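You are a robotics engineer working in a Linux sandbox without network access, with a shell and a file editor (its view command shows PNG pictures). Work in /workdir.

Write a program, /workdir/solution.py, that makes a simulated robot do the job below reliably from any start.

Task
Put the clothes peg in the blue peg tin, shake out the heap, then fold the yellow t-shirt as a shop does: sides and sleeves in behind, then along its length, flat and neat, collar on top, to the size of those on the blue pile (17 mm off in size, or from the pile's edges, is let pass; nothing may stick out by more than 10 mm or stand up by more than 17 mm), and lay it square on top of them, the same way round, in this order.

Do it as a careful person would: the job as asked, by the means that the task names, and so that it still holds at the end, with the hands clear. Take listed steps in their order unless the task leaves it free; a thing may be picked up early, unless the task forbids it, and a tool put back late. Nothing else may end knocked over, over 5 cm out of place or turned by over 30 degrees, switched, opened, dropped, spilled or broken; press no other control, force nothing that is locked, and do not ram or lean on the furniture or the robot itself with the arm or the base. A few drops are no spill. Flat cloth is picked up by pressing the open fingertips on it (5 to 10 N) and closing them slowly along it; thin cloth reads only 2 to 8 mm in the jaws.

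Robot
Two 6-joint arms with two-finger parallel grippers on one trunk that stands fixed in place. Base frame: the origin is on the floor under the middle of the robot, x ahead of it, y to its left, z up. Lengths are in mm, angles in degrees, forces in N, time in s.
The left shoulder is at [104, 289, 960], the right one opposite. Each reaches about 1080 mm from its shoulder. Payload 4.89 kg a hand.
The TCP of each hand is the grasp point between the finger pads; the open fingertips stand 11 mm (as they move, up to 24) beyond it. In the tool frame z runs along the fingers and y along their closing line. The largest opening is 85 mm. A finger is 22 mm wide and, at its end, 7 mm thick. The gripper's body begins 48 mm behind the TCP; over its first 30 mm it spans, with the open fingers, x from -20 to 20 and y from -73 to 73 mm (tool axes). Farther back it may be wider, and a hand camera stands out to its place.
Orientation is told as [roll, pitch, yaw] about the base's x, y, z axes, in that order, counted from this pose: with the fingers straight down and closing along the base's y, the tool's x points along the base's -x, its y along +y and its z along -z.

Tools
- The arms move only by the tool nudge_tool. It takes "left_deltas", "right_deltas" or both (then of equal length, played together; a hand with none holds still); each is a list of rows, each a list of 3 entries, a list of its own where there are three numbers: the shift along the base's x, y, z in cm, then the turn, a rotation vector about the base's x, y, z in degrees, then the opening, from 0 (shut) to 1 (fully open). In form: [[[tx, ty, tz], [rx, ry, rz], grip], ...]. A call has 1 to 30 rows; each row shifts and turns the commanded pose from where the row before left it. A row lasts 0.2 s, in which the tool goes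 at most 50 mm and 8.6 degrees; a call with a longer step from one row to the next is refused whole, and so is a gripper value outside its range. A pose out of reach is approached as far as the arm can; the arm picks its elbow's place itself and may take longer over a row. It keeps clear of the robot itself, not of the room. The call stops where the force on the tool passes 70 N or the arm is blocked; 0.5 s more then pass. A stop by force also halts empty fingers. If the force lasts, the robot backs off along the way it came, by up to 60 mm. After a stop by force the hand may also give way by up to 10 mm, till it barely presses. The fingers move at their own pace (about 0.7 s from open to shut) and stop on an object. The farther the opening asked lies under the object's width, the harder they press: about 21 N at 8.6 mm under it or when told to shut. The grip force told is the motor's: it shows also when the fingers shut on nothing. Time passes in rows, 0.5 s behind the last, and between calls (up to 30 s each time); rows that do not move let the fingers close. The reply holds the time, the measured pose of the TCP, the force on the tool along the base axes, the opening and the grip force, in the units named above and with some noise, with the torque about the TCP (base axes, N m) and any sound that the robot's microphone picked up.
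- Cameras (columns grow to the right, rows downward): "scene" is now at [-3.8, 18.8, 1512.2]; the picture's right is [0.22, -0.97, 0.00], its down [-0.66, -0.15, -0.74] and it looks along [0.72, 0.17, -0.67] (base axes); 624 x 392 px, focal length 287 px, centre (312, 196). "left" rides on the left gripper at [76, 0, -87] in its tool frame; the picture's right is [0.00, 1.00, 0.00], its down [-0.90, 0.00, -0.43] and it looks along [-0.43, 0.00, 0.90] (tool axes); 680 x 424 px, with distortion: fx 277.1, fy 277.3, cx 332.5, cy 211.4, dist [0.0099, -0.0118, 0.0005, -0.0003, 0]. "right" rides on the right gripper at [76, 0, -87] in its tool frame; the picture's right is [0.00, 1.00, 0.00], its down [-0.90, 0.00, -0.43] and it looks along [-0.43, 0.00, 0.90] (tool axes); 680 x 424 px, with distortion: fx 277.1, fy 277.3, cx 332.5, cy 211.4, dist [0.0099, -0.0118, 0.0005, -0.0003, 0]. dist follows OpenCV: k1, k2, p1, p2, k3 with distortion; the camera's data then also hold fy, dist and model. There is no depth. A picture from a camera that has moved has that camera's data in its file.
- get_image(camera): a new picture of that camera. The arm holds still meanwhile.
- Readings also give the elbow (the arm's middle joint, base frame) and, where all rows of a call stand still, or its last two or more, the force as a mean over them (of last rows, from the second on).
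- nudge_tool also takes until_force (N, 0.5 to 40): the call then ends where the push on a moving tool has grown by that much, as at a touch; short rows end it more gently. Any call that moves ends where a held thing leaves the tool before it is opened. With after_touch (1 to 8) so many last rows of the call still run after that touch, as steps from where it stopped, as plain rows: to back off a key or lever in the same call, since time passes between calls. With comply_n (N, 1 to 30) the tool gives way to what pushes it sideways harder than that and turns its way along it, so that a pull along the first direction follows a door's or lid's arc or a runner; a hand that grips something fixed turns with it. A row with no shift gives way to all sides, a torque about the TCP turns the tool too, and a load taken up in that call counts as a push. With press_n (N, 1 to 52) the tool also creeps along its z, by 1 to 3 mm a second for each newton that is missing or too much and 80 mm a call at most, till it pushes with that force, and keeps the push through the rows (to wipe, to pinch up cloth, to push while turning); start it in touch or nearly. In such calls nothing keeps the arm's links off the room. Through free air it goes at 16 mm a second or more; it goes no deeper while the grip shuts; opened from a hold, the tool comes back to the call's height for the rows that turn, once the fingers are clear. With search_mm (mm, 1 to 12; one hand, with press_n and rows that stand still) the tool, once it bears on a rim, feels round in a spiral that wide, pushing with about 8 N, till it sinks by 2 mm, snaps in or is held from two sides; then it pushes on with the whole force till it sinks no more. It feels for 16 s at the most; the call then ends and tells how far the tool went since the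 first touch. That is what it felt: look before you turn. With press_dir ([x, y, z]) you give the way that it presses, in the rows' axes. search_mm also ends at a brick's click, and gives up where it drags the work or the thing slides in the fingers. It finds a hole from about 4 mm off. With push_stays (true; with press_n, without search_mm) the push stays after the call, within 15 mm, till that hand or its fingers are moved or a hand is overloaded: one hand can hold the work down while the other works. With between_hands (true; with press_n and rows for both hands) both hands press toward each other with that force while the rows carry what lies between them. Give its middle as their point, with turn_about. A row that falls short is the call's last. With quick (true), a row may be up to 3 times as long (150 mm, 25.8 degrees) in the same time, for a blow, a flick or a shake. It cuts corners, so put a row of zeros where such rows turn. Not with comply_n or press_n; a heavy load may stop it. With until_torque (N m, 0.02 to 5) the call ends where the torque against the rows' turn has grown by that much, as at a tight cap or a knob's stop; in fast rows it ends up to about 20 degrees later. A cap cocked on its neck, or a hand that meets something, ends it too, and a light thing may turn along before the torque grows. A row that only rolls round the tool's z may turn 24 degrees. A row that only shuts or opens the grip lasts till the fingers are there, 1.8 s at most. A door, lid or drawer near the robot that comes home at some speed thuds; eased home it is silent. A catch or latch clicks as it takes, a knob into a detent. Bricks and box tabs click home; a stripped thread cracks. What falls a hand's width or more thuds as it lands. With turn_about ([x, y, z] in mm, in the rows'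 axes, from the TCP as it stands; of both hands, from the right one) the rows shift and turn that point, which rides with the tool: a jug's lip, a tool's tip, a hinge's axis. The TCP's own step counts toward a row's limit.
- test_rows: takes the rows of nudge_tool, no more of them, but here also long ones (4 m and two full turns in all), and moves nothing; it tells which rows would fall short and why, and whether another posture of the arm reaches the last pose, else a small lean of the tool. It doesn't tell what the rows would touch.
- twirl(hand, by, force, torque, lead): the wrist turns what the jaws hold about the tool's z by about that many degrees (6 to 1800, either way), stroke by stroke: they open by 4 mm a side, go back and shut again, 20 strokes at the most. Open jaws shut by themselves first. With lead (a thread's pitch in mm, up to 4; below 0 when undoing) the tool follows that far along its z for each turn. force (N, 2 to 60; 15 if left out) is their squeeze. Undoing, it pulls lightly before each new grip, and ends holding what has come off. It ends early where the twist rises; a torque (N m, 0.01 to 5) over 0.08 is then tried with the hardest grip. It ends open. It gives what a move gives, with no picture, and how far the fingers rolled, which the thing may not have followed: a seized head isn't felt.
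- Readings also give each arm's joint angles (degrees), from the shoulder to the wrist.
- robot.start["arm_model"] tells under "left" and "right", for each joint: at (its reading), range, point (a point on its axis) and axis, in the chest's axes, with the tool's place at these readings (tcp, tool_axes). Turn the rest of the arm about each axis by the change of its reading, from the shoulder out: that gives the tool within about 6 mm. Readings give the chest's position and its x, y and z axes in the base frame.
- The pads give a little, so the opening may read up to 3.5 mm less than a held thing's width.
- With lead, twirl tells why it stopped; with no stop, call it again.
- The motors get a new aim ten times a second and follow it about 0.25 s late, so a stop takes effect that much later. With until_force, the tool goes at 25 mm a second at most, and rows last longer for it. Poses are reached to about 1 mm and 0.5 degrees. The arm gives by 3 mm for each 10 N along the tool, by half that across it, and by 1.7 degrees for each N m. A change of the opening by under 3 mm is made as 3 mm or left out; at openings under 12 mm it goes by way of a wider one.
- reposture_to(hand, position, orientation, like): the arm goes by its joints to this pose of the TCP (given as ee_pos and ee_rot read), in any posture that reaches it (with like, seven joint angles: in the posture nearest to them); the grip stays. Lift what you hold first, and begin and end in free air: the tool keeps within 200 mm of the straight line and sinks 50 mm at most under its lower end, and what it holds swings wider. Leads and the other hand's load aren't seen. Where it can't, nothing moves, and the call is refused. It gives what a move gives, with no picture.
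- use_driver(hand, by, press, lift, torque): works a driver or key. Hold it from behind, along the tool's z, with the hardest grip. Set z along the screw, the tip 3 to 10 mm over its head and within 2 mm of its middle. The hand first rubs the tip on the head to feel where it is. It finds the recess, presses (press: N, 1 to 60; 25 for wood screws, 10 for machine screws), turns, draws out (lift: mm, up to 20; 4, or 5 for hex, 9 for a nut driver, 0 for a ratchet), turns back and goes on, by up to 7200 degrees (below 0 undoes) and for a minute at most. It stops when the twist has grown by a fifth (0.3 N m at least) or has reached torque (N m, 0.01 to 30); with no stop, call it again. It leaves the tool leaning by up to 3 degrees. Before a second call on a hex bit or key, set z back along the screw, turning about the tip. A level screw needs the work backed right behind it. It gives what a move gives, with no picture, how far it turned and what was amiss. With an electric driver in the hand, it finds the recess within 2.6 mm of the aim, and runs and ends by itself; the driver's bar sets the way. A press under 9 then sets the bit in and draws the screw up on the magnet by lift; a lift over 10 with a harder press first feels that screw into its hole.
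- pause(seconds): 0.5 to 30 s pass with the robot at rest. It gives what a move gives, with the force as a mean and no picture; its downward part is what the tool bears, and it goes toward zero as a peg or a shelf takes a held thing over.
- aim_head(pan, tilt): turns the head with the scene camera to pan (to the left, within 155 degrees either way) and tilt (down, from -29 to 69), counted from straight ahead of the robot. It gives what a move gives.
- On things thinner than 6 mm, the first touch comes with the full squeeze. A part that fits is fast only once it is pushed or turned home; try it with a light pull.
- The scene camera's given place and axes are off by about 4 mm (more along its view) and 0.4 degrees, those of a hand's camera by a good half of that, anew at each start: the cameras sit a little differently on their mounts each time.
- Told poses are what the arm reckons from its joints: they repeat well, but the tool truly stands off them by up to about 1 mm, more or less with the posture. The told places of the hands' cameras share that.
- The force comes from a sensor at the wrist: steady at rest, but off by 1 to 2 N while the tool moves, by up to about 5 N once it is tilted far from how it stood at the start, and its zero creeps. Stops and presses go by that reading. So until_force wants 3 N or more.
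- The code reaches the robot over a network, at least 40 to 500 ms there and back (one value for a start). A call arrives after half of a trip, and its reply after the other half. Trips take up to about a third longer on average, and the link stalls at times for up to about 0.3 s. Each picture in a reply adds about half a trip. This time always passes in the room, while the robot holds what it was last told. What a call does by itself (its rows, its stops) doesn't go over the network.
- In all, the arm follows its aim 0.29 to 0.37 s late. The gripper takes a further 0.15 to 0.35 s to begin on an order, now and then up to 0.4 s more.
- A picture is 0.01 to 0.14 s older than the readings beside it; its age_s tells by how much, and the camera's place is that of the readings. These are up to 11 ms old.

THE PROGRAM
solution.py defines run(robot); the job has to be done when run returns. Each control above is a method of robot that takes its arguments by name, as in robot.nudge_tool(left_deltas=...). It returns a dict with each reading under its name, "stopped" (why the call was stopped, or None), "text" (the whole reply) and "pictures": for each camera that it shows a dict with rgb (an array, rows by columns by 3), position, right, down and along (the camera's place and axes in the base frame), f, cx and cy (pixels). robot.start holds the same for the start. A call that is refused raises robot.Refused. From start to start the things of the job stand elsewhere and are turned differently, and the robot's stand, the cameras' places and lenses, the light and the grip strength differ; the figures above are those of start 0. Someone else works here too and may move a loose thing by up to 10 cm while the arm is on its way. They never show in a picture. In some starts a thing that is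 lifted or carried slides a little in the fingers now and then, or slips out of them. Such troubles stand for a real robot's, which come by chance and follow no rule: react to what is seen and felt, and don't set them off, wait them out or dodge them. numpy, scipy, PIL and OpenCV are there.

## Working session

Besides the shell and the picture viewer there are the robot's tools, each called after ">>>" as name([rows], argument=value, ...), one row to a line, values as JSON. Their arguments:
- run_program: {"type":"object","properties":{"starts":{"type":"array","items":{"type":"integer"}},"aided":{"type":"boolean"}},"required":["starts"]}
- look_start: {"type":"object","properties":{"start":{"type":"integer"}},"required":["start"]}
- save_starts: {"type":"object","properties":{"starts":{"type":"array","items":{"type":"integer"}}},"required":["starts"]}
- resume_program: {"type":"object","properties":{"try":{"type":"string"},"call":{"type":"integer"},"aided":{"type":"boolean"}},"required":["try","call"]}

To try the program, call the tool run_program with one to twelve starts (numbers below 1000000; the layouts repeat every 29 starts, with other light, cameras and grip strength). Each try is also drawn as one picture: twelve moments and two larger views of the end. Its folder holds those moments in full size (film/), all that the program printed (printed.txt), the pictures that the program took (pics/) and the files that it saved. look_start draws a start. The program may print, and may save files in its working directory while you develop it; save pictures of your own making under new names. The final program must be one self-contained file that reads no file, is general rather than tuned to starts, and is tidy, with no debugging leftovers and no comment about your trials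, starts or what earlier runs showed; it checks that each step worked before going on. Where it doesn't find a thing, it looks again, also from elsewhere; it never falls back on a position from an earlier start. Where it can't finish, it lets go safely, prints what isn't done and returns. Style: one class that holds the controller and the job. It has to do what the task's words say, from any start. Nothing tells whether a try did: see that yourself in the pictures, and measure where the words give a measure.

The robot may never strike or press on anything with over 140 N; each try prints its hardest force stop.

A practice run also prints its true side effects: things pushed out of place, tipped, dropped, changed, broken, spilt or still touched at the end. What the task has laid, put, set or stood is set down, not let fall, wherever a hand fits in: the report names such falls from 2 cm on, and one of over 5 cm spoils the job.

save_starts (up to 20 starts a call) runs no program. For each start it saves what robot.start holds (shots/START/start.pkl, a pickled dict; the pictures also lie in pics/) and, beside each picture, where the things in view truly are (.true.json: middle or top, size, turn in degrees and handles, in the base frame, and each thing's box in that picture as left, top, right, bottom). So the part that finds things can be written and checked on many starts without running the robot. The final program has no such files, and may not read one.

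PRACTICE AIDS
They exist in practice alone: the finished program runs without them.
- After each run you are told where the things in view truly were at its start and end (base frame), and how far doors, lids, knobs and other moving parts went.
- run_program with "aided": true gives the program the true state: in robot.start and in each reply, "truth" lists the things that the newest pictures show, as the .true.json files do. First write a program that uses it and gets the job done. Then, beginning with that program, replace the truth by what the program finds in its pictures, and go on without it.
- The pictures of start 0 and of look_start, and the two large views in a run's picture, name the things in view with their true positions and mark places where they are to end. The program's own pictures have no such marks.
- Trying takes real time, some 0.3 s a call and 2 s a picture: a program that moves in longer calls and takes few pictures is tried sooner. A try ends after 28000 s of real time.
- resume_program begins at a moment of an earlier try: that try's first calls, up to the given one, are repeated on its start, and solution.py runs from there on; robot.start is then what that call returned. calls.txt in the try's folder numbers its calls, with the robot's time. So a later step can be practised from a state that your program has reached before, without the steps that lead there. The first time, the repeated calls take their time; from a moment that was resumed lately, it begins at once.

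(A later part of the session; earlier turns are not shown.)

View /workdir/dev/sc0.png

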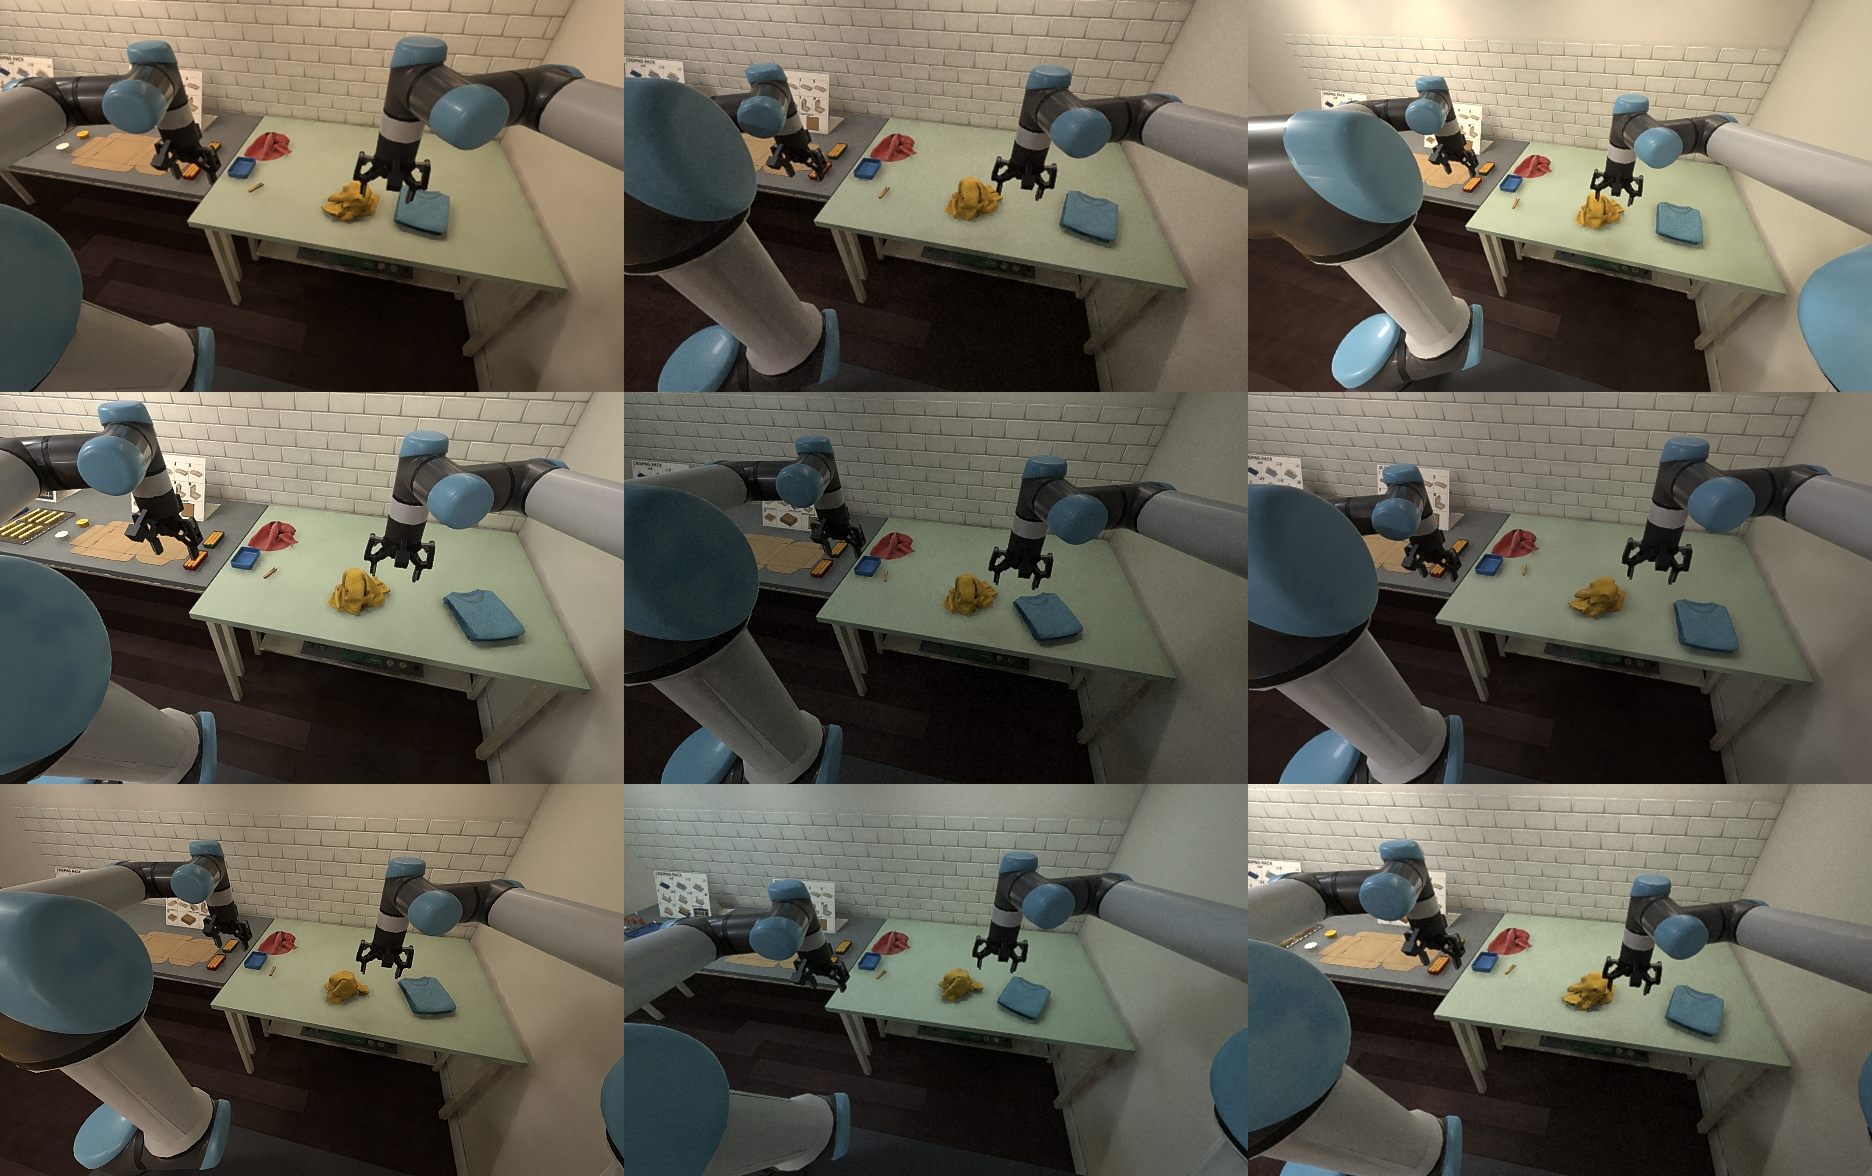

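```bash
cd /workdir; python3 - <<'E'
import json,glob
for s in list(range(31))+[58]:
    for c in ['scene','left','right']:
        for t in json.load(open(f'shots/{s}/pics/000_{c}.true.json'))['things']:
            if t['name'] in('folded blue t-shirt','blue peg tin','red fry carton'): print(s,c,t)
for s in [0,1,6,11]:
        for t in json.load(open(f'shots/{s}/pics/000_scene.true.json'))['things']:
            if t['name'] in('yellow t-shirt'): print(s,c,t)
E
```

```text
4 scene {'name': 'folded blue t-shirt', 'centre': [768.0, -245.0, 771.0], 'size': [189.0, 229.0, 21.0], 'yaw': -65.0, 'tilt': 0, 'foot_top_z': [761.0, 782.0], 'box': [391, 200, 459, 247]}
4 scene {'name': 'folded blue t-shirt', 'centre': [775.0, -239.0, 750.0], 'size': [189.0, 229.0, 21.0], 'yaw': -67.0, 'tilt': 0, 'foot_top_z': [738.0, 762.0], 'box': [389, 209, 454, 249]}
4 left {'name': 'folded blue t-shirt', 'centre': [768.0, -245.0, 771.0], 'size': [189.0, 229.0, 21.0], 'yaw': -65.0, 'tilt': 0, 'foot_top_z': [761.0, 782.0], 'box': [-30, 230, 23, 309]}
4 left {'name': 'folded blue t-shirt', 'centre': [775.0, -239.0, 750.0], 'size': [189.0, 229.0, 21.0], 'yaw': -67.0, 'tilt': 0, 'foot_top_z': [738.0, 762.0], 'box': [-30, 206, 38, 303]}
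4 right {'name': 'folded blue t-shirt', 'centre': [768.0, -245.0, 771.0], 'size': [189.0, 229.0, 21.0], 'yaw': -65.0, 'tilt': 0, 'foot_top_z': [761.0, 782.0], 'box': [148, 199, 300, 321]}
4 right {'name': 'folded blue t-shirt', 'centre': [775.0, -239.0, 750.0], 'size': [189.0, 229.0, 21.0], 'yaw': -67.0, 'tilt': 0, 'foot_top_z': [738.0, 762.0], 'box': [232, 196, 306, 299]}
5 scene {'name': 'folded blue t-shirt', 'centre': [747.0, -334.0, 771.0], 'size': [189.0, 229.0, 21.0], 'yaw': -88.0, 'tilt': 0, 'foot_top_z': [761.0, 782.0], 'box': [428, 207, 491, 259]}
5 left {'name': 'folded blue t-shirt', 'centre': [747.0, -334.0, 771.0], 'size': [189.0, 229.0, 21.0], 'yaw': -88.0, 'tilt': 0, 'foot_top_z': [761.0, 782.0]}
5 right {'name': 'folded blue t-shirt', 'centre': [747.0, -334.0, 771.0], 'size': [189.0, 229.0, 21.0], 'yaw': -88.0, 'tilt': 0, 'foot_top_z': [761.0, 782.0], 'box': [119, 190, 248, 300]}
7 scene {'name': 'folded blue t-shirt', 'centre': [789.0, -245.0, 771.0], 'size': [189.0, 229.0, 21.0], 'yaw': -115.0, 'tilt': 0, 'foot_top_z': [761.0, 782.0], 'box': [375, 192, 427, 234]}
7 scene {'name': 'folded blue t-shirt', 'centre': [798.0, -240.0, 750.0], 'size': [189.0, 229.0, 21.0], 'yaw': -117.0, 'tilt': 0, 'foot_top_z': [738.0, 762.0], 'box': [373, 203, 411, 236]}
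7 left {'name': 'folded blue t-shirt', 'centre': [789.0, -245.0, 771.0], 'size': [189.0, 229.0, 21.0], 'yaw': -115.0, 'tilt': 0, 'foot_top_z': [761.0, 782.0], 'box': [-29, 294, 26, 382]}
7 left {'name': 'folded blue t-shirt', 'centre': [798.0, -240.0, 750.0], 'size': [189.0, 229.0, 21.0], 'yaw': -117.0, 'tilt': 0, 'foot_top_z': [738.0, 762.0], 'box': [-29, 284, 39, 375]}
7 right {'name': 'folded blue t-shirt', 'centre': [789.0, -245.0, 771.0], 'size': [189.0, 229.0, 21.0], 'yaw': -115.0, 'tilt': 0, 'foot_top_z': [761.0, 782.0], 'box': [168, 204, 292, 321]}
7 right {'name': 'folded blue t-shirt', 'centre': [798.0, -240.0, 750.0], 'size': [189.0, 229.0, 21.0], 'yaw': -117.0, 'tilt': 0, 'foot_top_z': [738.0, 762.0], 'box': [204, 202, 298, 313]}
8 scene {'name': 'folded blue t-shirt', 'centre': [781.0, -363.0, 771.0], 'size': [189.0, 229.0, 21.0], 'yaw': -109.0, 'tilt': 0, 'foot_top_z': [761.0, 782.0], 'box': [420, 201, 476, 251]}
8 left {'name': 'folded blue t-shirt', 'centre': [781.0, -363.0, 771.0], 'size': [189.0, 229.0, 21.0], 'yaw': -109.0, 'tilt': 0, 'foot_top_z': [761.0, 782.0]}
8 right {'name': 'folded blue t-shirt', 'centre': [781.0, -363.0, 771.0], 'size': [189.0, 229.0, 21.0], 'yaw': -109.0, 'tilt': 0, 'foot_top_z': [761.0, 782.0], 'box': [72, 219, 203, 334]}
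9 scene {'name': 'blue peg tin', 'centre': [920.0, 540.0, 755.0], 'size': [90.0, 120.0, 30.0], 'yaw': -90.0, 'tilt': 0, 'foot_top_z': [740.0, 770.0], 'box': [214, 163, 245, 187]}
9 scene {'name': 'folded blue t-shirt', 'centre': [737.0, -239.0, 771.0], 'size': [189.0, 229.0, 21.0], 'yaw': -88.0, 'tilt': 0, 'foot_top_z': [761.0, 782.0], 'box': [401, 208, 464, 262]}
9 left {'name': 'blue peg tin', 'centre': [920.0, 540.0, 755.0], 'size': [90.0, 120.0, 30.0], 'yaw': -90.0, 'tilt': 0, 'foot_top_z': [740.0, 770.0], 'box': [351, 271, 409, 334]}
9 left {'name': 'folded blue t-shirt', 'centre': [737.0, -239.0, 771.0], 'size': [189.0, 229.0, 21.0], 'yaw': -88.0, 'tilt': 0, 'foot_top_z': [761.0, 782.0]}
9 right {'name': 'blue peg tin', 'centre': [920.0, 540.0, 755.0], 'size': [90.0, 120.0, 30.0], 'yaw': -90.0, 'tilt': 0, 'foot_top_z': [740.0, 770.0], 'box': [563, 287, 636, 341]}
9 right {'name': 'folded blue t-shirt', 'centre': [737.0, -239.0, 771.0], 'size': [189.0, 229.0, 21.0], 'yaw': -88.0, 'tilt': 0, 'foot_top_z': [761.0, 782.0], 'box': [122, 180, 253, 292]}
10 scene {'name': 'folded blue t-shirt', 'centre': [842.0, -242.0, 771.0], 'size': [189.0, 229.0, 21.0], 'yaw': -68.0, 'tilt': 0, 'foot_top_z': [761.0, 782.0], 'box': [383, 187, 446, 227]}
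10 left {'name': 'folded blue t-shirt', 'centre': [842.0, -242.0, 771.0], 'size': [189.0, 229.0, 21.0], 'yaw': -68.0, 'tilt': 0, 'foot_top_z': [761.0, 782.0], 'box': [-28, 319, 2, 366]}
10 right {'name': 'folded blue t-shirt', 'centre': [842.0, -242.0, 771.0], 'size': [189.0, 229.0, 21.0], 'yaw': -68.0, 'tilt': 0, 'foot_top_z': [761.0, 782.0], 'box': [176, 239, 311, 344]}
11 scene {'name': 'folded blue t-shirt', 'centre': [758.0, -248.0, 771.0], 'size': [189.0, 229.0, 21.0], 'yaw': -85.0, 'tilt': 0, 'foot_top_z': [761.0, 782.0], 'box': [411, 197, 478, 251]}
11 scene {'name': 'folded blue t-shirt', 'centre': [770.0, -240.0, 750.0], 'size': [189.0, 229.0, 21.0], 'yaw': -87.0, 'tilt': 0, 'foot_top_z': [738.0, 762.0], 'box': [409, 202, 472, 254]}
11 scene {'name': 'blue peg tin', 'centre': [920.0, 540.0, 755.0], 'size': [90.0, 120.0, 30.0], 'yaw': -90.0, 'tilt': 0, 'foot_top_z': [740.0, 770.0], 'box': [216, 152, 249, 177]}
11 left {'name': 'folded blue t-shirt', 'centre': [758.0, -248.0, 771.0], 'size': [189.0, 229.0, 21.0], 'yaw': -85.0, 'tilt': 0, 'foot_top_z': [761.0, 782.0]}
11 left {'name': 'folded blue t-shirt', 'centre': [770.0, -240.0, 750.0], 'size': [189.0, 229.0, 21.0], 'yaw': -87.0, 'tilt': 0, 'foot_top_z': [738.0, 762.0], 'box': [-29, 276, -25, 286]}
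11 left {'name': 'blue peg tin', 'centre': [920.0, 540.0, 755.0], 'size': [90.0, 120.0, 30.0], 'yaw': -90.0, 'tilt': 0, 'foot_top_z': [740.0, 770.0], 'box': [328, 288, 380, 347]}
11 right {'name': 'folded blue t-shirt', 'centre': [758.0, -248.0, 771.0], 'size': [189.0, 229.0, 21.0], 'yaw': -85.0, 'tilt': 0, 'foot_top_z': [761.0, 782.0], 'box': [167, 200, 298, 312]}
11 right {'name': 'folded blue t-shirt', 'centre': [770.0, -240.0, 750.0], 'size': [189.0, 229.0, 21.0], 'yaw': -87.0, 'tilt': 0, 'foot_top_z': [738.0, 762.0], 'box': [183, 198, 301, 297]}
11 right {'name': 'blue peg tin', 'centre': [920.0, 540.0, 755.0], 'size': [90.0, 120.0, 30.0], 'yaw': -90.0, 'tilt': 0, 'foot_top_z': [740.0, 770.0], 'box': [607, 297, 687, 353]}
12 scene {'name': 'folded blue t-shirt', 'centre': [844.0, -220.0, 771.0], 'size': [189.0, 229.0, 21.0], 'yaw': -100.0, 'tilt': 0, 'foot_top_z': [761.0, 782.0], 'box': [394, 190, 451, 234]}
12 scene {'name': 'folded blue t-shirt', 'centre': [854.0, -223.0, 750.0], 'size': [189.0, 229.0, 21.0], 'yaw': -103.0, 'tilt': 0, 'foot_top_z': [738.0, 762.0], 'box': [390, 190, 442, 237]}
12 scene {'name': 'blue peg tin', 'centre': [920.0, 540.0, 755.0], 'size': [90.0, 120.0, 30.0], 'yaw': -90.0, 'tilt': 0, 'foot_top_z': [740.0, 770.0], 'box': [208, 160, 240, 185]}
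12 left {'name': 'folded blue t-shirt', 'centre': [844.0, -220.0, 771.0], 'size': [189.0, 229.0, 21.0], 'yaw': -100.0, 'tilt': 0, 'foot_top_z': [761.0, 782.0], 'box': [-29, 266, 3, 339]}
12 left {'name': 'folded blue t-shirt', 'centre': [854.0, -223.0, 750.0], 'size': [189.0, 229.0, 21.0], 'yaw': -103.0, 'tilt': 0, 'foot_top_z': [738.0, 762.0], 'box': [-29, 241, 16, 332]}
12 left {'name': 'blue peg tin', 'centre': [920.0, 540.0, 755.0], 'size': [90.0, 120.0, 30.0], 'yaw': -90.0, 'tilt': 0, 'foot_top_z': [740.0, 770.0], 'box': [351, 288, 406, 348]}
12 right {'name': 'folded blue t-shirt', 'centre': [844.0, -220.0, 771.0], 'size': [189.0, 229.0, 21.0], 'yaw': -100.0, 'tilt': 0, 'foot_top_z': [761.0, 782.0], 'box': [206, 265, 316, 369]}
12 right {'name': 'folded blue t-shirt', 'centre': [854.0, -223.0, 750.0], 'size': [189.0, 229.0, 21.0], 'yaw': -103.0, 'tilt': 0, 'foot_top_z': [738.0, 762.0], 'box': [231, 258, 322, 356]}
12 right {'name': 'blue peg tin', 'centre': [920.0, 540.0, 755.0], 'size': [90.0, 120.0, 30.0], 'yaw': -90.0, 'tilt': 0, 'foot_top_z': [740.0, 770.0], 'box': [630, 314, 692, 372]}
14 scene {'name': 'blue peg tin', 'centre': [920.0, 540.0, 755.0], 'size': [90.0, 120.0, 30.0], 'yaw': -90.0, 'tilt': 0, 'foot_top_z': [740.0, 770.0], 'box': [237, 166, 264, 188]}
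14 left {'name': 'blue peg tin', 'centre': [920.0, 540.0, 755.0], 'size': [90.0, 120.0, 30.0], 'yaw': -90.0, 'tilt': 0, 'foot_top_z': [740.0, 770.0], 'box': [339, 266, 393, 327]}
14 right {'name': 'blue peg tin', 'centre': [920.0, 540.0, 755.0], 'size': [90.0, 120.0, 30.0], 'yaw': -90.0, 'tilt': 0, 'foot_top_z': [740.0, 770.0], 'box': [580, 299, 660, 356]}
16 scene {'name': 'folded blue t-shirt', 'centre': [803.0, -256.0, 771.0], 'size': [189.0, 229.0, 21.0], 'yaw': -100.0, 'tilt': 0, 'foot_top_z': [761.0, 782.0], 'box': [403, 198, 452, 243]}
16 scene {'name': 'folded blue t-shirt', 'centre': [813.0, -259.0, 750.0], 'size': [189.0, 229.0, 21.0], 'yaw': -103.0, 'tilt': 0, 'foot_top_z': [738.0, 762.0], 'box': [400, 200, 445, 245]}
16 left {'name': 'folded blue t-shirt', 'centre': [803.0, -256.0, 771.0], 'size': [189.0, 229.0, 21.0], 'yaw': -100.0, 'tilt': 0, 'foot_top_z': [761.0, 782.0], 'box': [-29, 268, 26, 352]}
16 left {'name': 'folded blue t-shirt', 'centre': [813.0, -259.0, 750.0], 'size': [189.0, 229.0, 21.0], 'yaw': -103.0, 'tilt': 0, 'foot_top_z': [738.0, 762.0], 'box': [-29, 261, 37, 345]}
16 right {'name': 'folded blue t-shirt', 'centre': [803.0, -256.0, 771.0], 'size': [189.0, 229.0, 21.0], 'yaw': -100.0, 'tilt': 0, 'foot_top_z': [761.0, 782.0], 'box': [154, 234, 271, 348]}
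16 right {'name': 'folded blue t-shirt', 'centre': [813.0, -259.0, 750.0], 'size': [189.0, 229.0, 21.0], 'yaw': -103.0, 'tilt': 0, 'foot_top_z': [738.0, 762.0], 'box': [170, 230, 279, 338]}
17 scene {'name': 'folded blue t-shirt', 'centre': [816.0, -248.0, 771.0], 'size': [189.0, 229.0, 21.0], 'yaw': -73.0, 'tilt': 0, 'foot_top_z': [761.0, 782.0], 'box': [396, 188, 457, 231]}
17 scene {'name': 'folded blue t-shirt', 'centre': [826.0, -237.0, 750.0], 'size': [189.0, 229.0, 21.0], 'yaw': -76.0, 'tilt': 0, 'foot_top_z': [738.0, 762.0], 'box': [392, 198, 452, 233]}
17 left {'name': 'folded blue t-shirt', 'centre': [816.0, -248.0, 771.0], 'size': [189.0, 229.0, 21.0], 'yaw': -73.0, 'tilt': 0, 'foot_top_z': [761.0, 782.0], 'box': [-29, 290, 55, 379]}
17 left {'name': 'folded blue t-shirt', 'centre': [826.0, -237.0, 750.0], 'size': [189.0, 229.0, 21.0], 'yaw': -76.0, 'tilt': 0, 'foot_top_z': [738.0, 762.0], 'box': [-29, 285, 67, 352]}
17 right {'name': 'folded blue t-shirt', 'centre': [816.0, -248.0, 771.0], 'size': [189.0, 229.0, 21.0], 'yaw': -73.0, 'tilt': 0, 'foot_top_z': [761.0, 782.0], 'box': [133, 247, 287, 362]}
17 right {'name': 'folded blue t-shirt', 'centre': [826.0, -237.0, 750.0], 'size': [189.0, 229.0, 21.0], 'yaw': -76.0, 'tilt': 0, 'foot_top_z': [738.0, 762.0], 'box': [149, 243, 292, 337]}
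19 scene {'name': 'red fry carton', 'centre': [860.0, 740.0, 752.0], 'size': [54.0, 118.0, 24.0], 'yaw': -90.0, 'tilt': 0, 'foot_top_z': [740.0, 764.0], 'box': [160, 163, 187, 186]}
19 left {'name': 'red fry carton', 'centre': [860.0, 740.0, 752.0], 'size': [54.0, 118.0, 24.0], 'yaw': -90.0, 'tilt': 0, 'foot_top_z': [740.0, 764.0], 'box': [413, 285, 444, 342]}
19 right {'name': 'red fry carton', 'centre': [860.0, 740.0, 752.0], 'size': [54.0, 118.0, 24.0], 'yaw': -90.0, 'tilt': 0, 'foot_top_z': [740.0, 764.0], 'box': [681, 288, 693, 316]}
20 scene {'name': 'folded blue t-shirt', 'centre': [786.0, -233.0, 771.0], 'size': [189.0, 229.0, 21.0], 'yaw': -94.0, 'tilt': 0, 'foot_top_z': [761.0, 782.0], 'box': [388, 198, 435, 241]}
20 scene {'name': 'folded blue t-shirt', 'centre': [796.0, -234.0, 750.0], 'size': [189.0, 229.0, 21.0], 'yaw': -96.0, 'tilt': 0, 'foot_top_z': [738.0, 762.0], 'box': [385, 201, 430, 244]}
20 left {'name': 'folded blue t-shirt', 'centre': [786.0, -233.0, 771.0], 'size': [189.0, 229.0, 21.0], 'yaw': -94.0, 'tilt': 0, 'foot_top_z': [761.0, 782.0], 'box': [-28, 302, -21, 318]}
20 left {'name': 'folded blue t-shirt', 'centre': [796.0, -234.0, 750.0], 'size': [189.0, 229.0, 21.0], 'yaw': -96.0, 'tilt': 0, 'foot_top_z': [738.0, 762.0], 'box': [-29, 271, -8, 317]}
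20 right {'name': 'folded blue t-shirt', 'centre': [786.0, -233.0, 771.0], 'size': [189.0, 229.0, 21.0], 'yaw': -94.0, 'tilt': 0, 'foot_top_z': [761.0, 782.0], 'box': [203, 211, 308, 315]}
20 right {'name': 'folded blue t-shirt', 'centre': [796.0, -234.0, 750.0], 'size': [189.0, 229.0, 21.0], 'yaw': -96.0, 'tilt': 0, 'foot_top_z': [738.0, 762.0], 'box': [215, 208, 312, 305]}
21 scene {'name': 'blue peg tin', 'centre': [920.0, 540.0, 755.0], 'size': [90.0, 120.0, 30.0], 'yaw': -90.0, 'tilt': 0, 'foot_top_z': [740.0, 770.0], 'box': [257, 156, 285, 178]}
21 left {'name': 'blue peg tin', 'centre': [920.0, 540.0, 755.0], 'size': [90.0, 120.0, 30.0], 'yaw': -90.0, 'tilt': 0, 'foot_top_z': [740.0, 770.0], 'box': [337, 259, 387, 319]}
21 right {'name': 'blue peg tin', 'centre': [920.0, 540.0, 755.0], 'size': [90.0, 120.0, 30.0], 'yaw': -90.0, 'tilt': 0, 'foot_top_z': [740.0, 770.0], 'box': [628, 318, 692, 377]}
24 scene {'name': 'folded blue t-shirt', 'centre': [774.0, -251.0, 771.0], 'size': [189.0, 229.0, 21.0], 'yaw': -76.0, 'tilt': 0, 'foot_top_z': [761.0, 782.0], 'box': [408, 199, 479, 248]}
24 scene {'name': 'folded blue t-shirt', 'centre': [784.0, -239.0, 750.0], 'size': [189.0, 229.0, 21.0], 'yaw': -78.0, 'tilt': 0, 'foot_top_z': [738.0, 762.0], 'box': [406, 205, 473, 251]}
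24 left {'name': 'folded blue t-shirt', 'centre': [774.0, -251.0, 771.0], 'size': [189.0, 229.0, 21.0], 'yaw': -76.0, 'tilt': 0, 'foot_top_z': [761.0, 782.0], 'box': [-29, 238, 66, 344]}
24 left {'name': 'folded blue t-shirt', 'centre': [784.0, -239.0, 750.0], 'size': [189.0, 229.0, 21.0], 'yaw': -78.0, 'tilt': 0, 'foot_top_z': [738.0, 762.0], 'box': [-29, 235, 79, 330]}
24 right {'name': 'folded blue t-shirt', 'centre': [774.0, -251.0, 771.0], 'size': [189.0, 229.0, 21.0], 'yaw': -76.0, 'tilt': 0, 'foot_top_z': [761.0, 782.0], 'box': [173, 199, 306, 311]}
24 right {'name': 'folded blue t-shirt', 'centre': [784.0, -239.0, 750.0], 'size': [189.0, 229.0, 21.0], 'yaw': -78.0, 'tilt': 0, 'foot_top_z': [738.0, 762.0], 'box': [189, 197, 309, 289]}
29 scene {'name': 'folded blue t-shirt', 'centre': [825.0, -219.0, 771.0], 'size': [189.0, 229.0, 21.0], 'yaw': -99.0, 'tilt': 0, 'foot_top_z': [761.0, 782.0], 'box': [375, 187, 420, 228]}
29 scene {'name': 'folded blue t-shirt', 'centre': [835.0, -223.0, 750.0], 'size': [189.0, 229.0, 21.0], 'yaw': -101.0, 'tilt': 0, 'foot_top_z': [738.0, 762.0], 'box': [371, 190, 414, 231]}
29 left {'name': 'folded blue t-shirt', 'centre': [825.0, -219.0, 771.0], 'size': [189.0, 229.0, 21.0], 'yaw': -99.0, 'tilt': 0, 'foot_top_z': [761.0, 782.0], 'box': [-29, 290, 54, 371]}
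29 left {'name': 'folded blue t-shirt', 'centre': [835.0, -223.0, 750.0], 'size': [189.0, 229.0, 21.0], 'yaw': -101.0, 'tilt': 0, 'foot_top_z': [738.0, 762.0], 'box': [-29, 283, 63, 349]}
29 right {'name': 'folded blue t-shirt', 'centre': [825.0, -219.0, 771.0], 'size': [189.0, 229.0, 21.0], 'yaw': -99.0, 'tilt': 0, 'foot_top_z': [761.0, 782.0], 'box': [140, 247, 256, 355]}
29 right {'name': 'folded blue t-shirt', 'centre': [835.0, -223.0, 750.0], 'size': [189.0, 229.0, 21.0], 'yaw': -101.0, 'tilt': 0, 'foot_top_z': [738.0, 762.0], 'box': [156, 242, 265, 346]}
0 right {'name': 'yellow t-shirt', 'centre': [807.0, 36.0, 772.0], 'corners': [[709.0, 80.0, 742.0], [878.0, -64.0, 744.0], [908.0, -15.0, 744.0], [759.0, 153.0, 748.0]], 'top_z': 851.0, 'own_corners': [[886.0, 40.0, 741.0], [814.0, 31.0, 741.0], [758.0, 134.0, 741.0], [862.0, -41.0, 741.0]], 'lies_open': 0.21, 'neck': [723.0, 58.0, 745.0], 'box': [321, 181, 380, 222]}
1 right {'name': 'yellow t-shirt', 'centre': [813.0, 54.0, 772.0], 'corners': [[712.0, 105.0, 744.0], [861.0, -63.0, 748.0], [911.0, 10.0, 742.0], [742.0, 154.0, 744.0]], 'top_z': 851.0, 'own_corners': [[734.0, 50.0, 741.0], [806.0, 59.0, 741.0], [862.0, -44.0, 741.0], [758.0, 131.0, 741.0]], 'lies_open': 0.2, 'neck': [897.0, 32.0, 745.0], 'box': [320, 176, 379, 221]}
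6 right {'name': 'yellow t-shirt', 'centre': [810.0, 58.0, 775.0], 'corners': [[706.0, 67.0, 747.0], [816.0, -62.0, 751.0], [916.0, 29.0, 742.0], [811.0, 151.0, 747.0]], 'top_z': 857.0, 'own_corners': [[817.0, 102.0, 741.0], [837.0, 52.0, 742.0], [820.0, -58.0, 741.0], [752.0, 98.0, 741.0]], 'lies_open': 0.18, 'neck': [809.0, 29.0, 796.0], 'box': [323, 186, 369, 221]}
11 right {'name': 'yellow t-shirt', 'centre': [810.0, 32.0, 775.0], 'corners': [[704.0, 61.0, 742.0], [809.0, -61.0, 747.0], [914.0, 23.0, 747.0], [804.0, 152.0, 751.0]], 'top_z': 857.0, 'own_corners': [[803.0, -12.0, 741.0], [783.0, 38.0, 742.0], [800.0, 148.0, 741.0], [868.0, -8.0, 741.0]], 'lies_open': 0.18, 'neck': [811.0, 62.0, 796.0], 'box': [323, 171, 383, 225]}
```

View /workdir/dev/sc1.png

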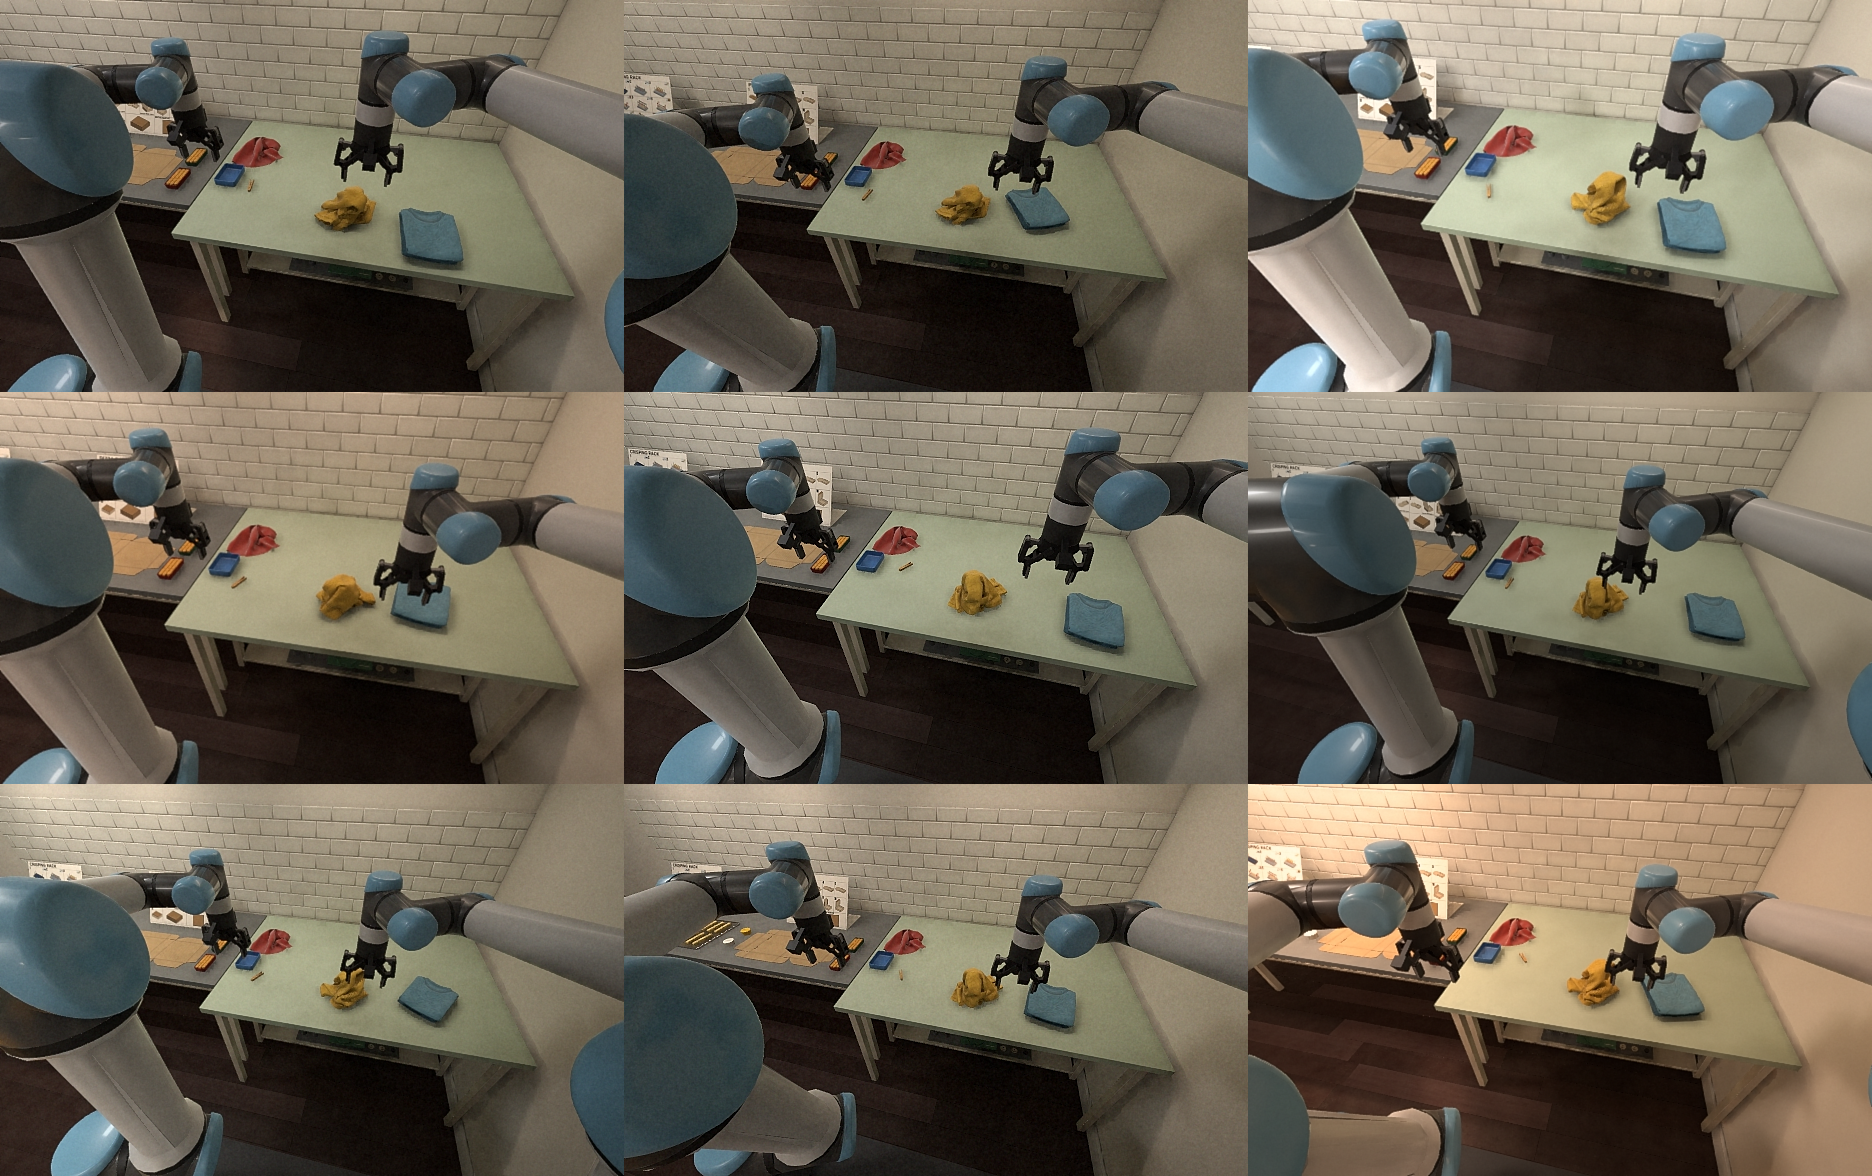

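```bash
cd /workdir; cat > dev/base.py <<'E'
import time, json, pickle
import numpy as np, cv2
from scipy.spatial.transform import Rotation as Rot

R0 = np.diag([-1., 1., -1.])
HANDS = ('left', 'right')

def rpy(r, p, y):
    return Rot.from_euler('xyz', [r, p, y], degrees=True).as_matrix() @ R0

def frame(z, y):
    z = np.asarray(z, float); z = z / np.linalg.norm(z)
    y = np.asarray(y, float); y = y - z * (y @ z); y /= np.linalg.norm(y)
    return np.column_stack([np.cross(y, z), y, z])

class Base:
    def __init__(self, robot):
        self.robot = robot
        self.last = robot.start
        self.grip = {h: (1.0 if self.last[h + '_opening'] > 80 else 0.0 if self.last[h + '_grip_force'] > 2 else self.last[h + '_opening'] / 85) for h in HANDS}
        self.t0 = time.time()
        self.n = 0
    def pos(self, h): return np.array(self.last[h + '_ee_pos'], float)
    def rot(self, h): return rpy(*self.last[h + '_ee_rot'])
    def log(self, tag=''):
        l = self.last
        print(f"[{tag}] t={l['time_s']:.1f} real={time.time()-self.t0:.0f} stop={l['stopped']}", *[f"{h[0].upper()} {l[h+'_ee_pos']} {l[h+'_ee_rot']} F{l[h+'_wrist_force']} o={l[h+'_opening']} g={l[h+'_grip_force']}" for h in HANDS], flush=True)
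    def rows(self, rows, **kw):
        self.last = self.robot.nudge_tool(**{h + '_deltas': r for h, r in rows.items()}, **kw)
        for h, r in rows.items(): self.grip[h] = r[-1][2]
        return self.last
    def go(self, left=None, right=None, step=40., turn=8., **kw):
        """left/right: list of waypoints (pos, R or None, grip or None)"""
        ways = {h: w for h, w in (('left', left), ('right', right)) if w is not None}
        ways = {h: (w if isinstance(w, list) else [w]) for h, w in ways.items()}
        cur = {h: (self.pos(h), self.rot(h), self.grip[h]) for h in ways}
        rows = {h: [] for h in ways}
        for i in range(len(next(iter(ways.values())))):
            seg = {}; n = 1
            for h, w in ways.items():
                p, R, g = (list(w[i]) + [None, None])[:3]
                p = cur[h][0] if p is None else np.asarray(p, float)
                R = cur[h][1] if R is None else R
                g = cur[h][2] if g is None else g
                d = p - cur[h][0]; rv = Rot.from_matrix(R @ cur[h][1].T).as_rotvec(degrees=True)
                n = max(n, int(np.ceil(np.linalg.norm(d) / step)), int(np.ceil(np.linalg.norm(rv) / turn)))
                seg[h] = (d, rv, g); cur[h] = (p, R, g)
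            for h, (d, rv, g) in seg.items():
                rows[h] += [[(d / n / 10).tolist(), (rv / n).tolist(), float(g)]] * n
        N = len(next(iter(rows.values())))
        for i in range(0, N, 30):
            r = self.rows({h: v[i:i + 30] for h, v in rows.items()}, **kw)
            if r['stopped']: break
        return self.last
    def still(self, n, grips, **kw):
        return self.rows({h: [[[0, 0, 0], [0, 0, 0], float(g if np.isscalar(g) else g[i])] for i in range(n)] for h, g in grips.items()}, **kw)
    def pic(self, cam):
        r = self.robot.get_image(camera=cam)
        self.lastpic = r
        for t in r.get('truth', []) or []:
            if t['name'] == 'yellow t-shirt':
                self.shirt = t
        return r['pictures'][cam]
    def truth(self, tag=''):
        t = getattr(self, 'shirt', None)
        if t: print('  TRUTH', tag, {k: v for k, v in t.items() if k not in ('name', 'box')})
E
cat > dev/e1.py <<'E'
def run(robot):
    b = Base(robot)
    b.log('start')
    b.go(left=([760, 330, 1050], rpy(0, 5, 0)), right=([770, -230, 960], rpy(0, 10, 0))); b.log('look'); print(list(b.last.keys()), list(b.last['pictures'].keys()))
    b.pic('right'); b.pic('left'); b.log('pics'); print(list(b.lastpic.keys()))
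    b.go(left=([800, 50, 980], rpy(0, 0, 0)), right=([600, -400, 1100], rpy(0, 0, 0))); b.log('above')
    b.pic('left')
    b.go(left=([810, 50, 810], None, 1.0)); b.log('down')
    b.still(6, {'left': 0.0}); b.log('shut')
    b.go(left=[([790, 50, 1100],), ([760, 50, 1400], rpy(0, -70, -30))]); b.log('lift')
    b.pic('scene'); b.truth()
    r = robot.aim_head(pan=0, tilt=25)
    b.go(right=([500, -300, 1100], rpy(0, -65, 50))); b.log('side')
    b.pic('scene'); b.pic('right'); b.truth()
    up = [[0, 0, 6], [0, 0, 0], 0]; dn = [[0, 0, -6], [0, 0, 0], 0]; z = [[0,0,0],[0,0,0],0]
    b.rows({'left': [dn, z, up, z] * 3}, quick=True); b.log('shake')
    b.pic('scene'); b.pic('right'); b.truth()
E
cat dev/base.py dev/e1.py > solution.py
```

```text
(no output)
```

>>> run_program(starts=[0], aided=true)

```text
start 0: the program ran to its end; ended at 31 s after 16 calls; force stops 0; side effects: cook tee is still touched; picture: runs/004_start0/film.png
truly, at the start (base frame, mm): clothes peg middle [817.0, 438.0, 745.0], turned -122.0 degrees; peg tin top [920.0, 540.0, 744.0], turned -90.0 degrees; yellow t-shirt middle [807.0, 36.0, 772.0], its own corners (two of the hem, then the upper outer ends) [[886.0, 40.0, 741.0], [814.0, 31.0, 741.0], [758.0, 134.0, 741.0], [862.0, -41.0, 741.0]], the middle of its top edge [723.0, 58.0, 745.0], 21% lying open
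truly, at the end (base frame, mm): clothes peg middle [817.0, 438.0, 745.0], turned -122.0 degrees; peg tin top [920.0, 540.0, 744.0], turned -90.0 degrees; yellow t-shirt middle [805.0, 20.0, 1337.0], its own corners (two of the hem, then the upper outer ends) [[852.0, 28.0, 1300.0], [817.0, 0.0, 1344.0], [825.0, 42.0, 1247.0], [867.0, 36.0, 1211.0]], the middle of its top edge [763.0, 27.0, 1239.0], 11% lying open
es', 'right_elbow', "left joints allow a turn about the tool's z of", "right joints allow a turn about the tool's z of", 'chest position', 'chest axes', 'head pan, tilt', 'truth', 'pictures'] []
[pics] t=3.8 real=9 stop=None L [759.8, 329.1, 1050.5] [-0.2, 5.0, -0.2] F[0.3, -0.2, -0.3] o=85.2 g=0.0 R [769.4, -229.1, 961.3] [0.1, 9.8, 0.1] F[0.3, -0.5, -0.1] o=85.2 g=0.0
['stopped', 'text', 'taken', 'truth', 'pictures']
[above] t=8.2 real=14 stop=None L [800.2, 51.6, 980.1] [-0.1, 0.1, 0.0] F[-0.1, -0.3, 0.2] o=85.2 g=0.0 R [600.1, -400.9, 1099.2] [-0.1, 0.4, -0.2] F[-0.1, 0.0, -0.3] o=85.2 g=0.1
[down] t=11.7 real=31 stop=None L [810.1, 48.9, 809.9] [-0.1, 0.1, 0.0] F[-0.1, -0.3, 0.5] o=85.2 g=0.1 R [600.1, -401.0, 1099.2] [-0.1, 0.4, -0.2] F[0.1, -0.4, -0.1] o=85.2 g=0.1
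[shut] t=15.9 real=85 stop=None L [810.0, 48.9, 810.2] [-0.1, 0.1, 0.0] F[-0.1, -0.1, 0.5] o=8.7 g=20.7 R [600.1, -401.0, 1099.2] [-0.1, 0.4, -0.2] F[0.3, -0.1, -0.2] o=85.2 g=0.0
[lift] t=20.5 real=170 stop=None L [759.2, 49.8, 1399.7] [-0.7, -70.1, -28.9] F[-2.7, -4.4, -0.2] o=8.4 g=19.5 R [600.2, -401.2, 1099.1] [-0.1, 0.4, -0.2] F[0.3, -0.2, 0.0] o=85.2 g=0.0
  TRUTH  {'centre': [807.0, 19.0, 1338.0], 'corners': [[740.0, -1.0, 1352.0], [820.0, -77.0, 1227.0], [888.0, 59.0, 1305.0], [767.0, 88.0, 1303.0]], 'top_z': 1431.0, 'own_corners': [[861.0, 25.0, 1304.0], [819.0, 0.0, 1346.0], [828.0, 41.0, 1248.0], [875.0, 33.0, 1214.0]], 'lies_open': 0.12, 'neck': [767.0, 25.0, 1238.0]}
[side] t=25.7 real=262 stop=None L [759.4, 49.8, 1399.5] [-0.8, -70.0, -28.8] F[-2.7, -3.9, -0.2] o=8.4 g=19.8 R [500.3, -300.0, 1100.0] [-0.9, -65.2, 51.0] F[-1.0, 3.1, -0.5] o=85.2 g=0.1
  TRUTH  {'centre': [806.0, 19.0, 1338.0], 'corners': [[740.0, -1.0, 1352.0], [820.0, -77.0, 1227.0], [887.0, 60.0, 1305.0], [767.0, 88.0, 1303.0]], 'top_z': 1430.0, 'own_corners': [[861.0, 25.0, 1304.0], [819.0, 0.0, 1346.0], [828.0, 41.0, 1247.0], [875.0, 33.0, 1214.0]], 'lies_open': 0.12, 'neck': [766.0, 25.0, 1238.0]}
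[shake] t=30.1 real=303 stop=None L [759.6, 49.2, 1399.7] [-0.8, -70.1, -28.8] F[-2.6, -4.1, -0.3] o=8.4 g=20.0 R [500.3, -300.1, 1099.9] [-0.6, -65.2, 50.8] F[-0.9, 3.3, -0.5] o=85.2 g=0.1
  TRUTH  {'centre': [805.0, 20.0, 1337.0], 'corners': [[740.0, -1.0, 1352.0], [817.0, -74.0, 1224.0], [886.0, 61.0, 1303.0], [766.0, 88.0, 1304.0]], 'top_z': 1431.0, 'own_corners': [[853.0, 28.0, 1300.0], [817.0, 0.0, 1344.0], [825.0, 43.0, 1247.0], [876.0, 34.0, 1212.0]], 'lies_open': 0.12, 'neck': [763.0, 28.0, 1239.0]}
```

```bash
cd /workdir; ls runs/004_start0 runs/004_start0/pics; cat runs/004_start0/calls.txt; head -c 1500 runs/004_start0/printed.txt; cat > dev/sheet.py <<'E'
import sys
from PIL import Image, ImageDraw
out=sys.argv[1]; cols=int(sys.argv[2]); sc=float(sys.argv[3]); fs=sys.argv[4:]
ims=[Image.open(f).convert('RGB') for f in fs]
w=int(max(i.width for i in ims)*sc); h=int(max(i.height for i in ims)*sc)
S=Image.new('RGB',(w*cols,h*((len(ims)+cols-1)//cols)))
for k,(i,f) in enumerate(zip(ims,fs)):
    i=i.resize((int(i.width*sc),int(i.height*sc)),Image.LANCZOS); ImageDraw.Draw(i).text((3,3),'/'.join(f.split('/')[-3:]).replace('/pics','').replace('runs/',''),fill=(0,255,255))
    S.paste(i,(w*(k%cols),h*(k//cols)))
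S.save(out)
E
python3 dev/sheet.py dev/v.png 3 0.9 runs/004_start0/pics/0[0-9][1-9]*.png runs/004_start0/pics/010*.png
```

```text
runs/004_start0:
calls.txt
film
film.png
pics
printed.txt
solution.py

runs/004_start0/pics:
000_left.json
000_left.png
000_right.json
000_right.png
000_scene.json
000_scene.png
002_right.json
002_right.png
003_left.json
003_left.png
006_left.json
006_left.png
011_scene.json
011_scene.png
014_scene.json
014_scene.png
015_right.json
015_right.png
017_scene.json
017_scene.png
018_right.json
018_right.png
1 3.8 s nudge_tool
2 4.1 s get_image
3 4.6 s get_image
4 8.2 s nudge_tool
5 8.6 s get_image
6 11.7 s nudge_tool
7 15.9 s nudge_tool
8 20.5 s nudge_tool
9 20.8 s get_image
10 22.6 s aim_head
11 25.7 s nudge_tool
12 26.1 s get_image
13 26.5 s get_image
14 30.1 s nudge_tool
15 30.4 s get_image
16 31.0 s get_image
[start] t=0.0 real=0 stop=None L [469.8, 417.5, 1076.4] [0.0, -0.2, -0.3] F[0.0, 0.0, 0.0] o=85.2 g=0.1 R [472.8, -38.0, 1104.4] [0.0, 0.0, 0.0] F[0.0, 0.0, 0.0] o=85.2 g=0.1
[look] t=3.8 real=6 stop=None L [759.8, 329.1, 1050.5] [-0.2, 5.0, -0.2] F[0.3, -0.2, -0.3] o=85.2 g=0.0 R [769.4, -229.1, 961.3] [0.1, 9.8, 0.1] F[0.3, -0.5, -0.1] o=85.2 g=0.0
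['stopped', 'text', 'time_s', 'left_ee_pos', 'left_ee_rot', 'left_wrist_force', 'left_torque', 'left_opening', 'left_grip_force', 'left_joint angles', 'left_elbow', 'right_ee_pos', 'right_ee_rot', 'right_wrist_force', 'right_torque', 'right_opening', 'right_grip_force', 'right_joint angles', 'right_elbow', "left joints allow a turn about the tool's z of", "right joints allow a turn about the tool's z of", 'chest position', 'chest axes', 'head pan, tilt', 'truth', 'pictures'] []
[pics] t=3.8 real=9 stop=None L [759.8, 329.1, 1050.5] [-0.2, 5.0, -0.2] F[0.3, -0.2, -0.3] o=85.2 g=0.0 R [769.4, -229.1, 961.3] [0.1, 9.8, 0.1] F[0.3, -0.5, -0.1] o=85.2 g=0.0
['stopped', 'text', 'taken', 'truth', 'pictures']
[above] t=8.2 real=14 stop=None L [800.2, 51.6, 980.1] [-0.1, 0.1, 0.0] F[-0.1, -0.3, 0.2] o=85.2 g=0.0 R [600.1, -400.9, 1099.2] [-0.1, 0.4, -0.2] F[-0.1, 0.0, -0.3] o=85.2 g=0.1
[down] t=11.7 real=31 stop=None L [810.1, 48.9, 809.9] [-0.1, 0.1, 0.0] F[-0.1, -0.3, 0.5] o=85.2 g=0.1 R [600.1, -401.0, 1099.2] [-0.1, 0.4, -0.2] F[0.1, -0.4, -0.1] o=85.2 g=0.1
[shut] t=15.9 real=85 stop=None L [810.0, 48.9, 810.2] [-0.1, 0.1, 0.0] F[-0Traceback (most recent call last):
  File "/workdir/dev/sheet.py", line 4, in <module>
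    ims=[Image.open(f).convert('RGB') for f in fs]
         ~~~~~~~~~~^^^
    fp = builtins.open(filename, "rb")
FileNotFoundError: [Errno 2] No such file or directory: 'runs/004_start0/pics/010*.png'
```

View /workdir/dev/v.png

```text
The path /workdir/dev/v.png does not exist. Please provide a valid path.
```

```bash
cd /workdir; python3 dev/sheet.py dev/v.png 3 0.9 runs/004_start0/pics/{002,003,006,014,015,018}*.png
```

```text
(no output)
```

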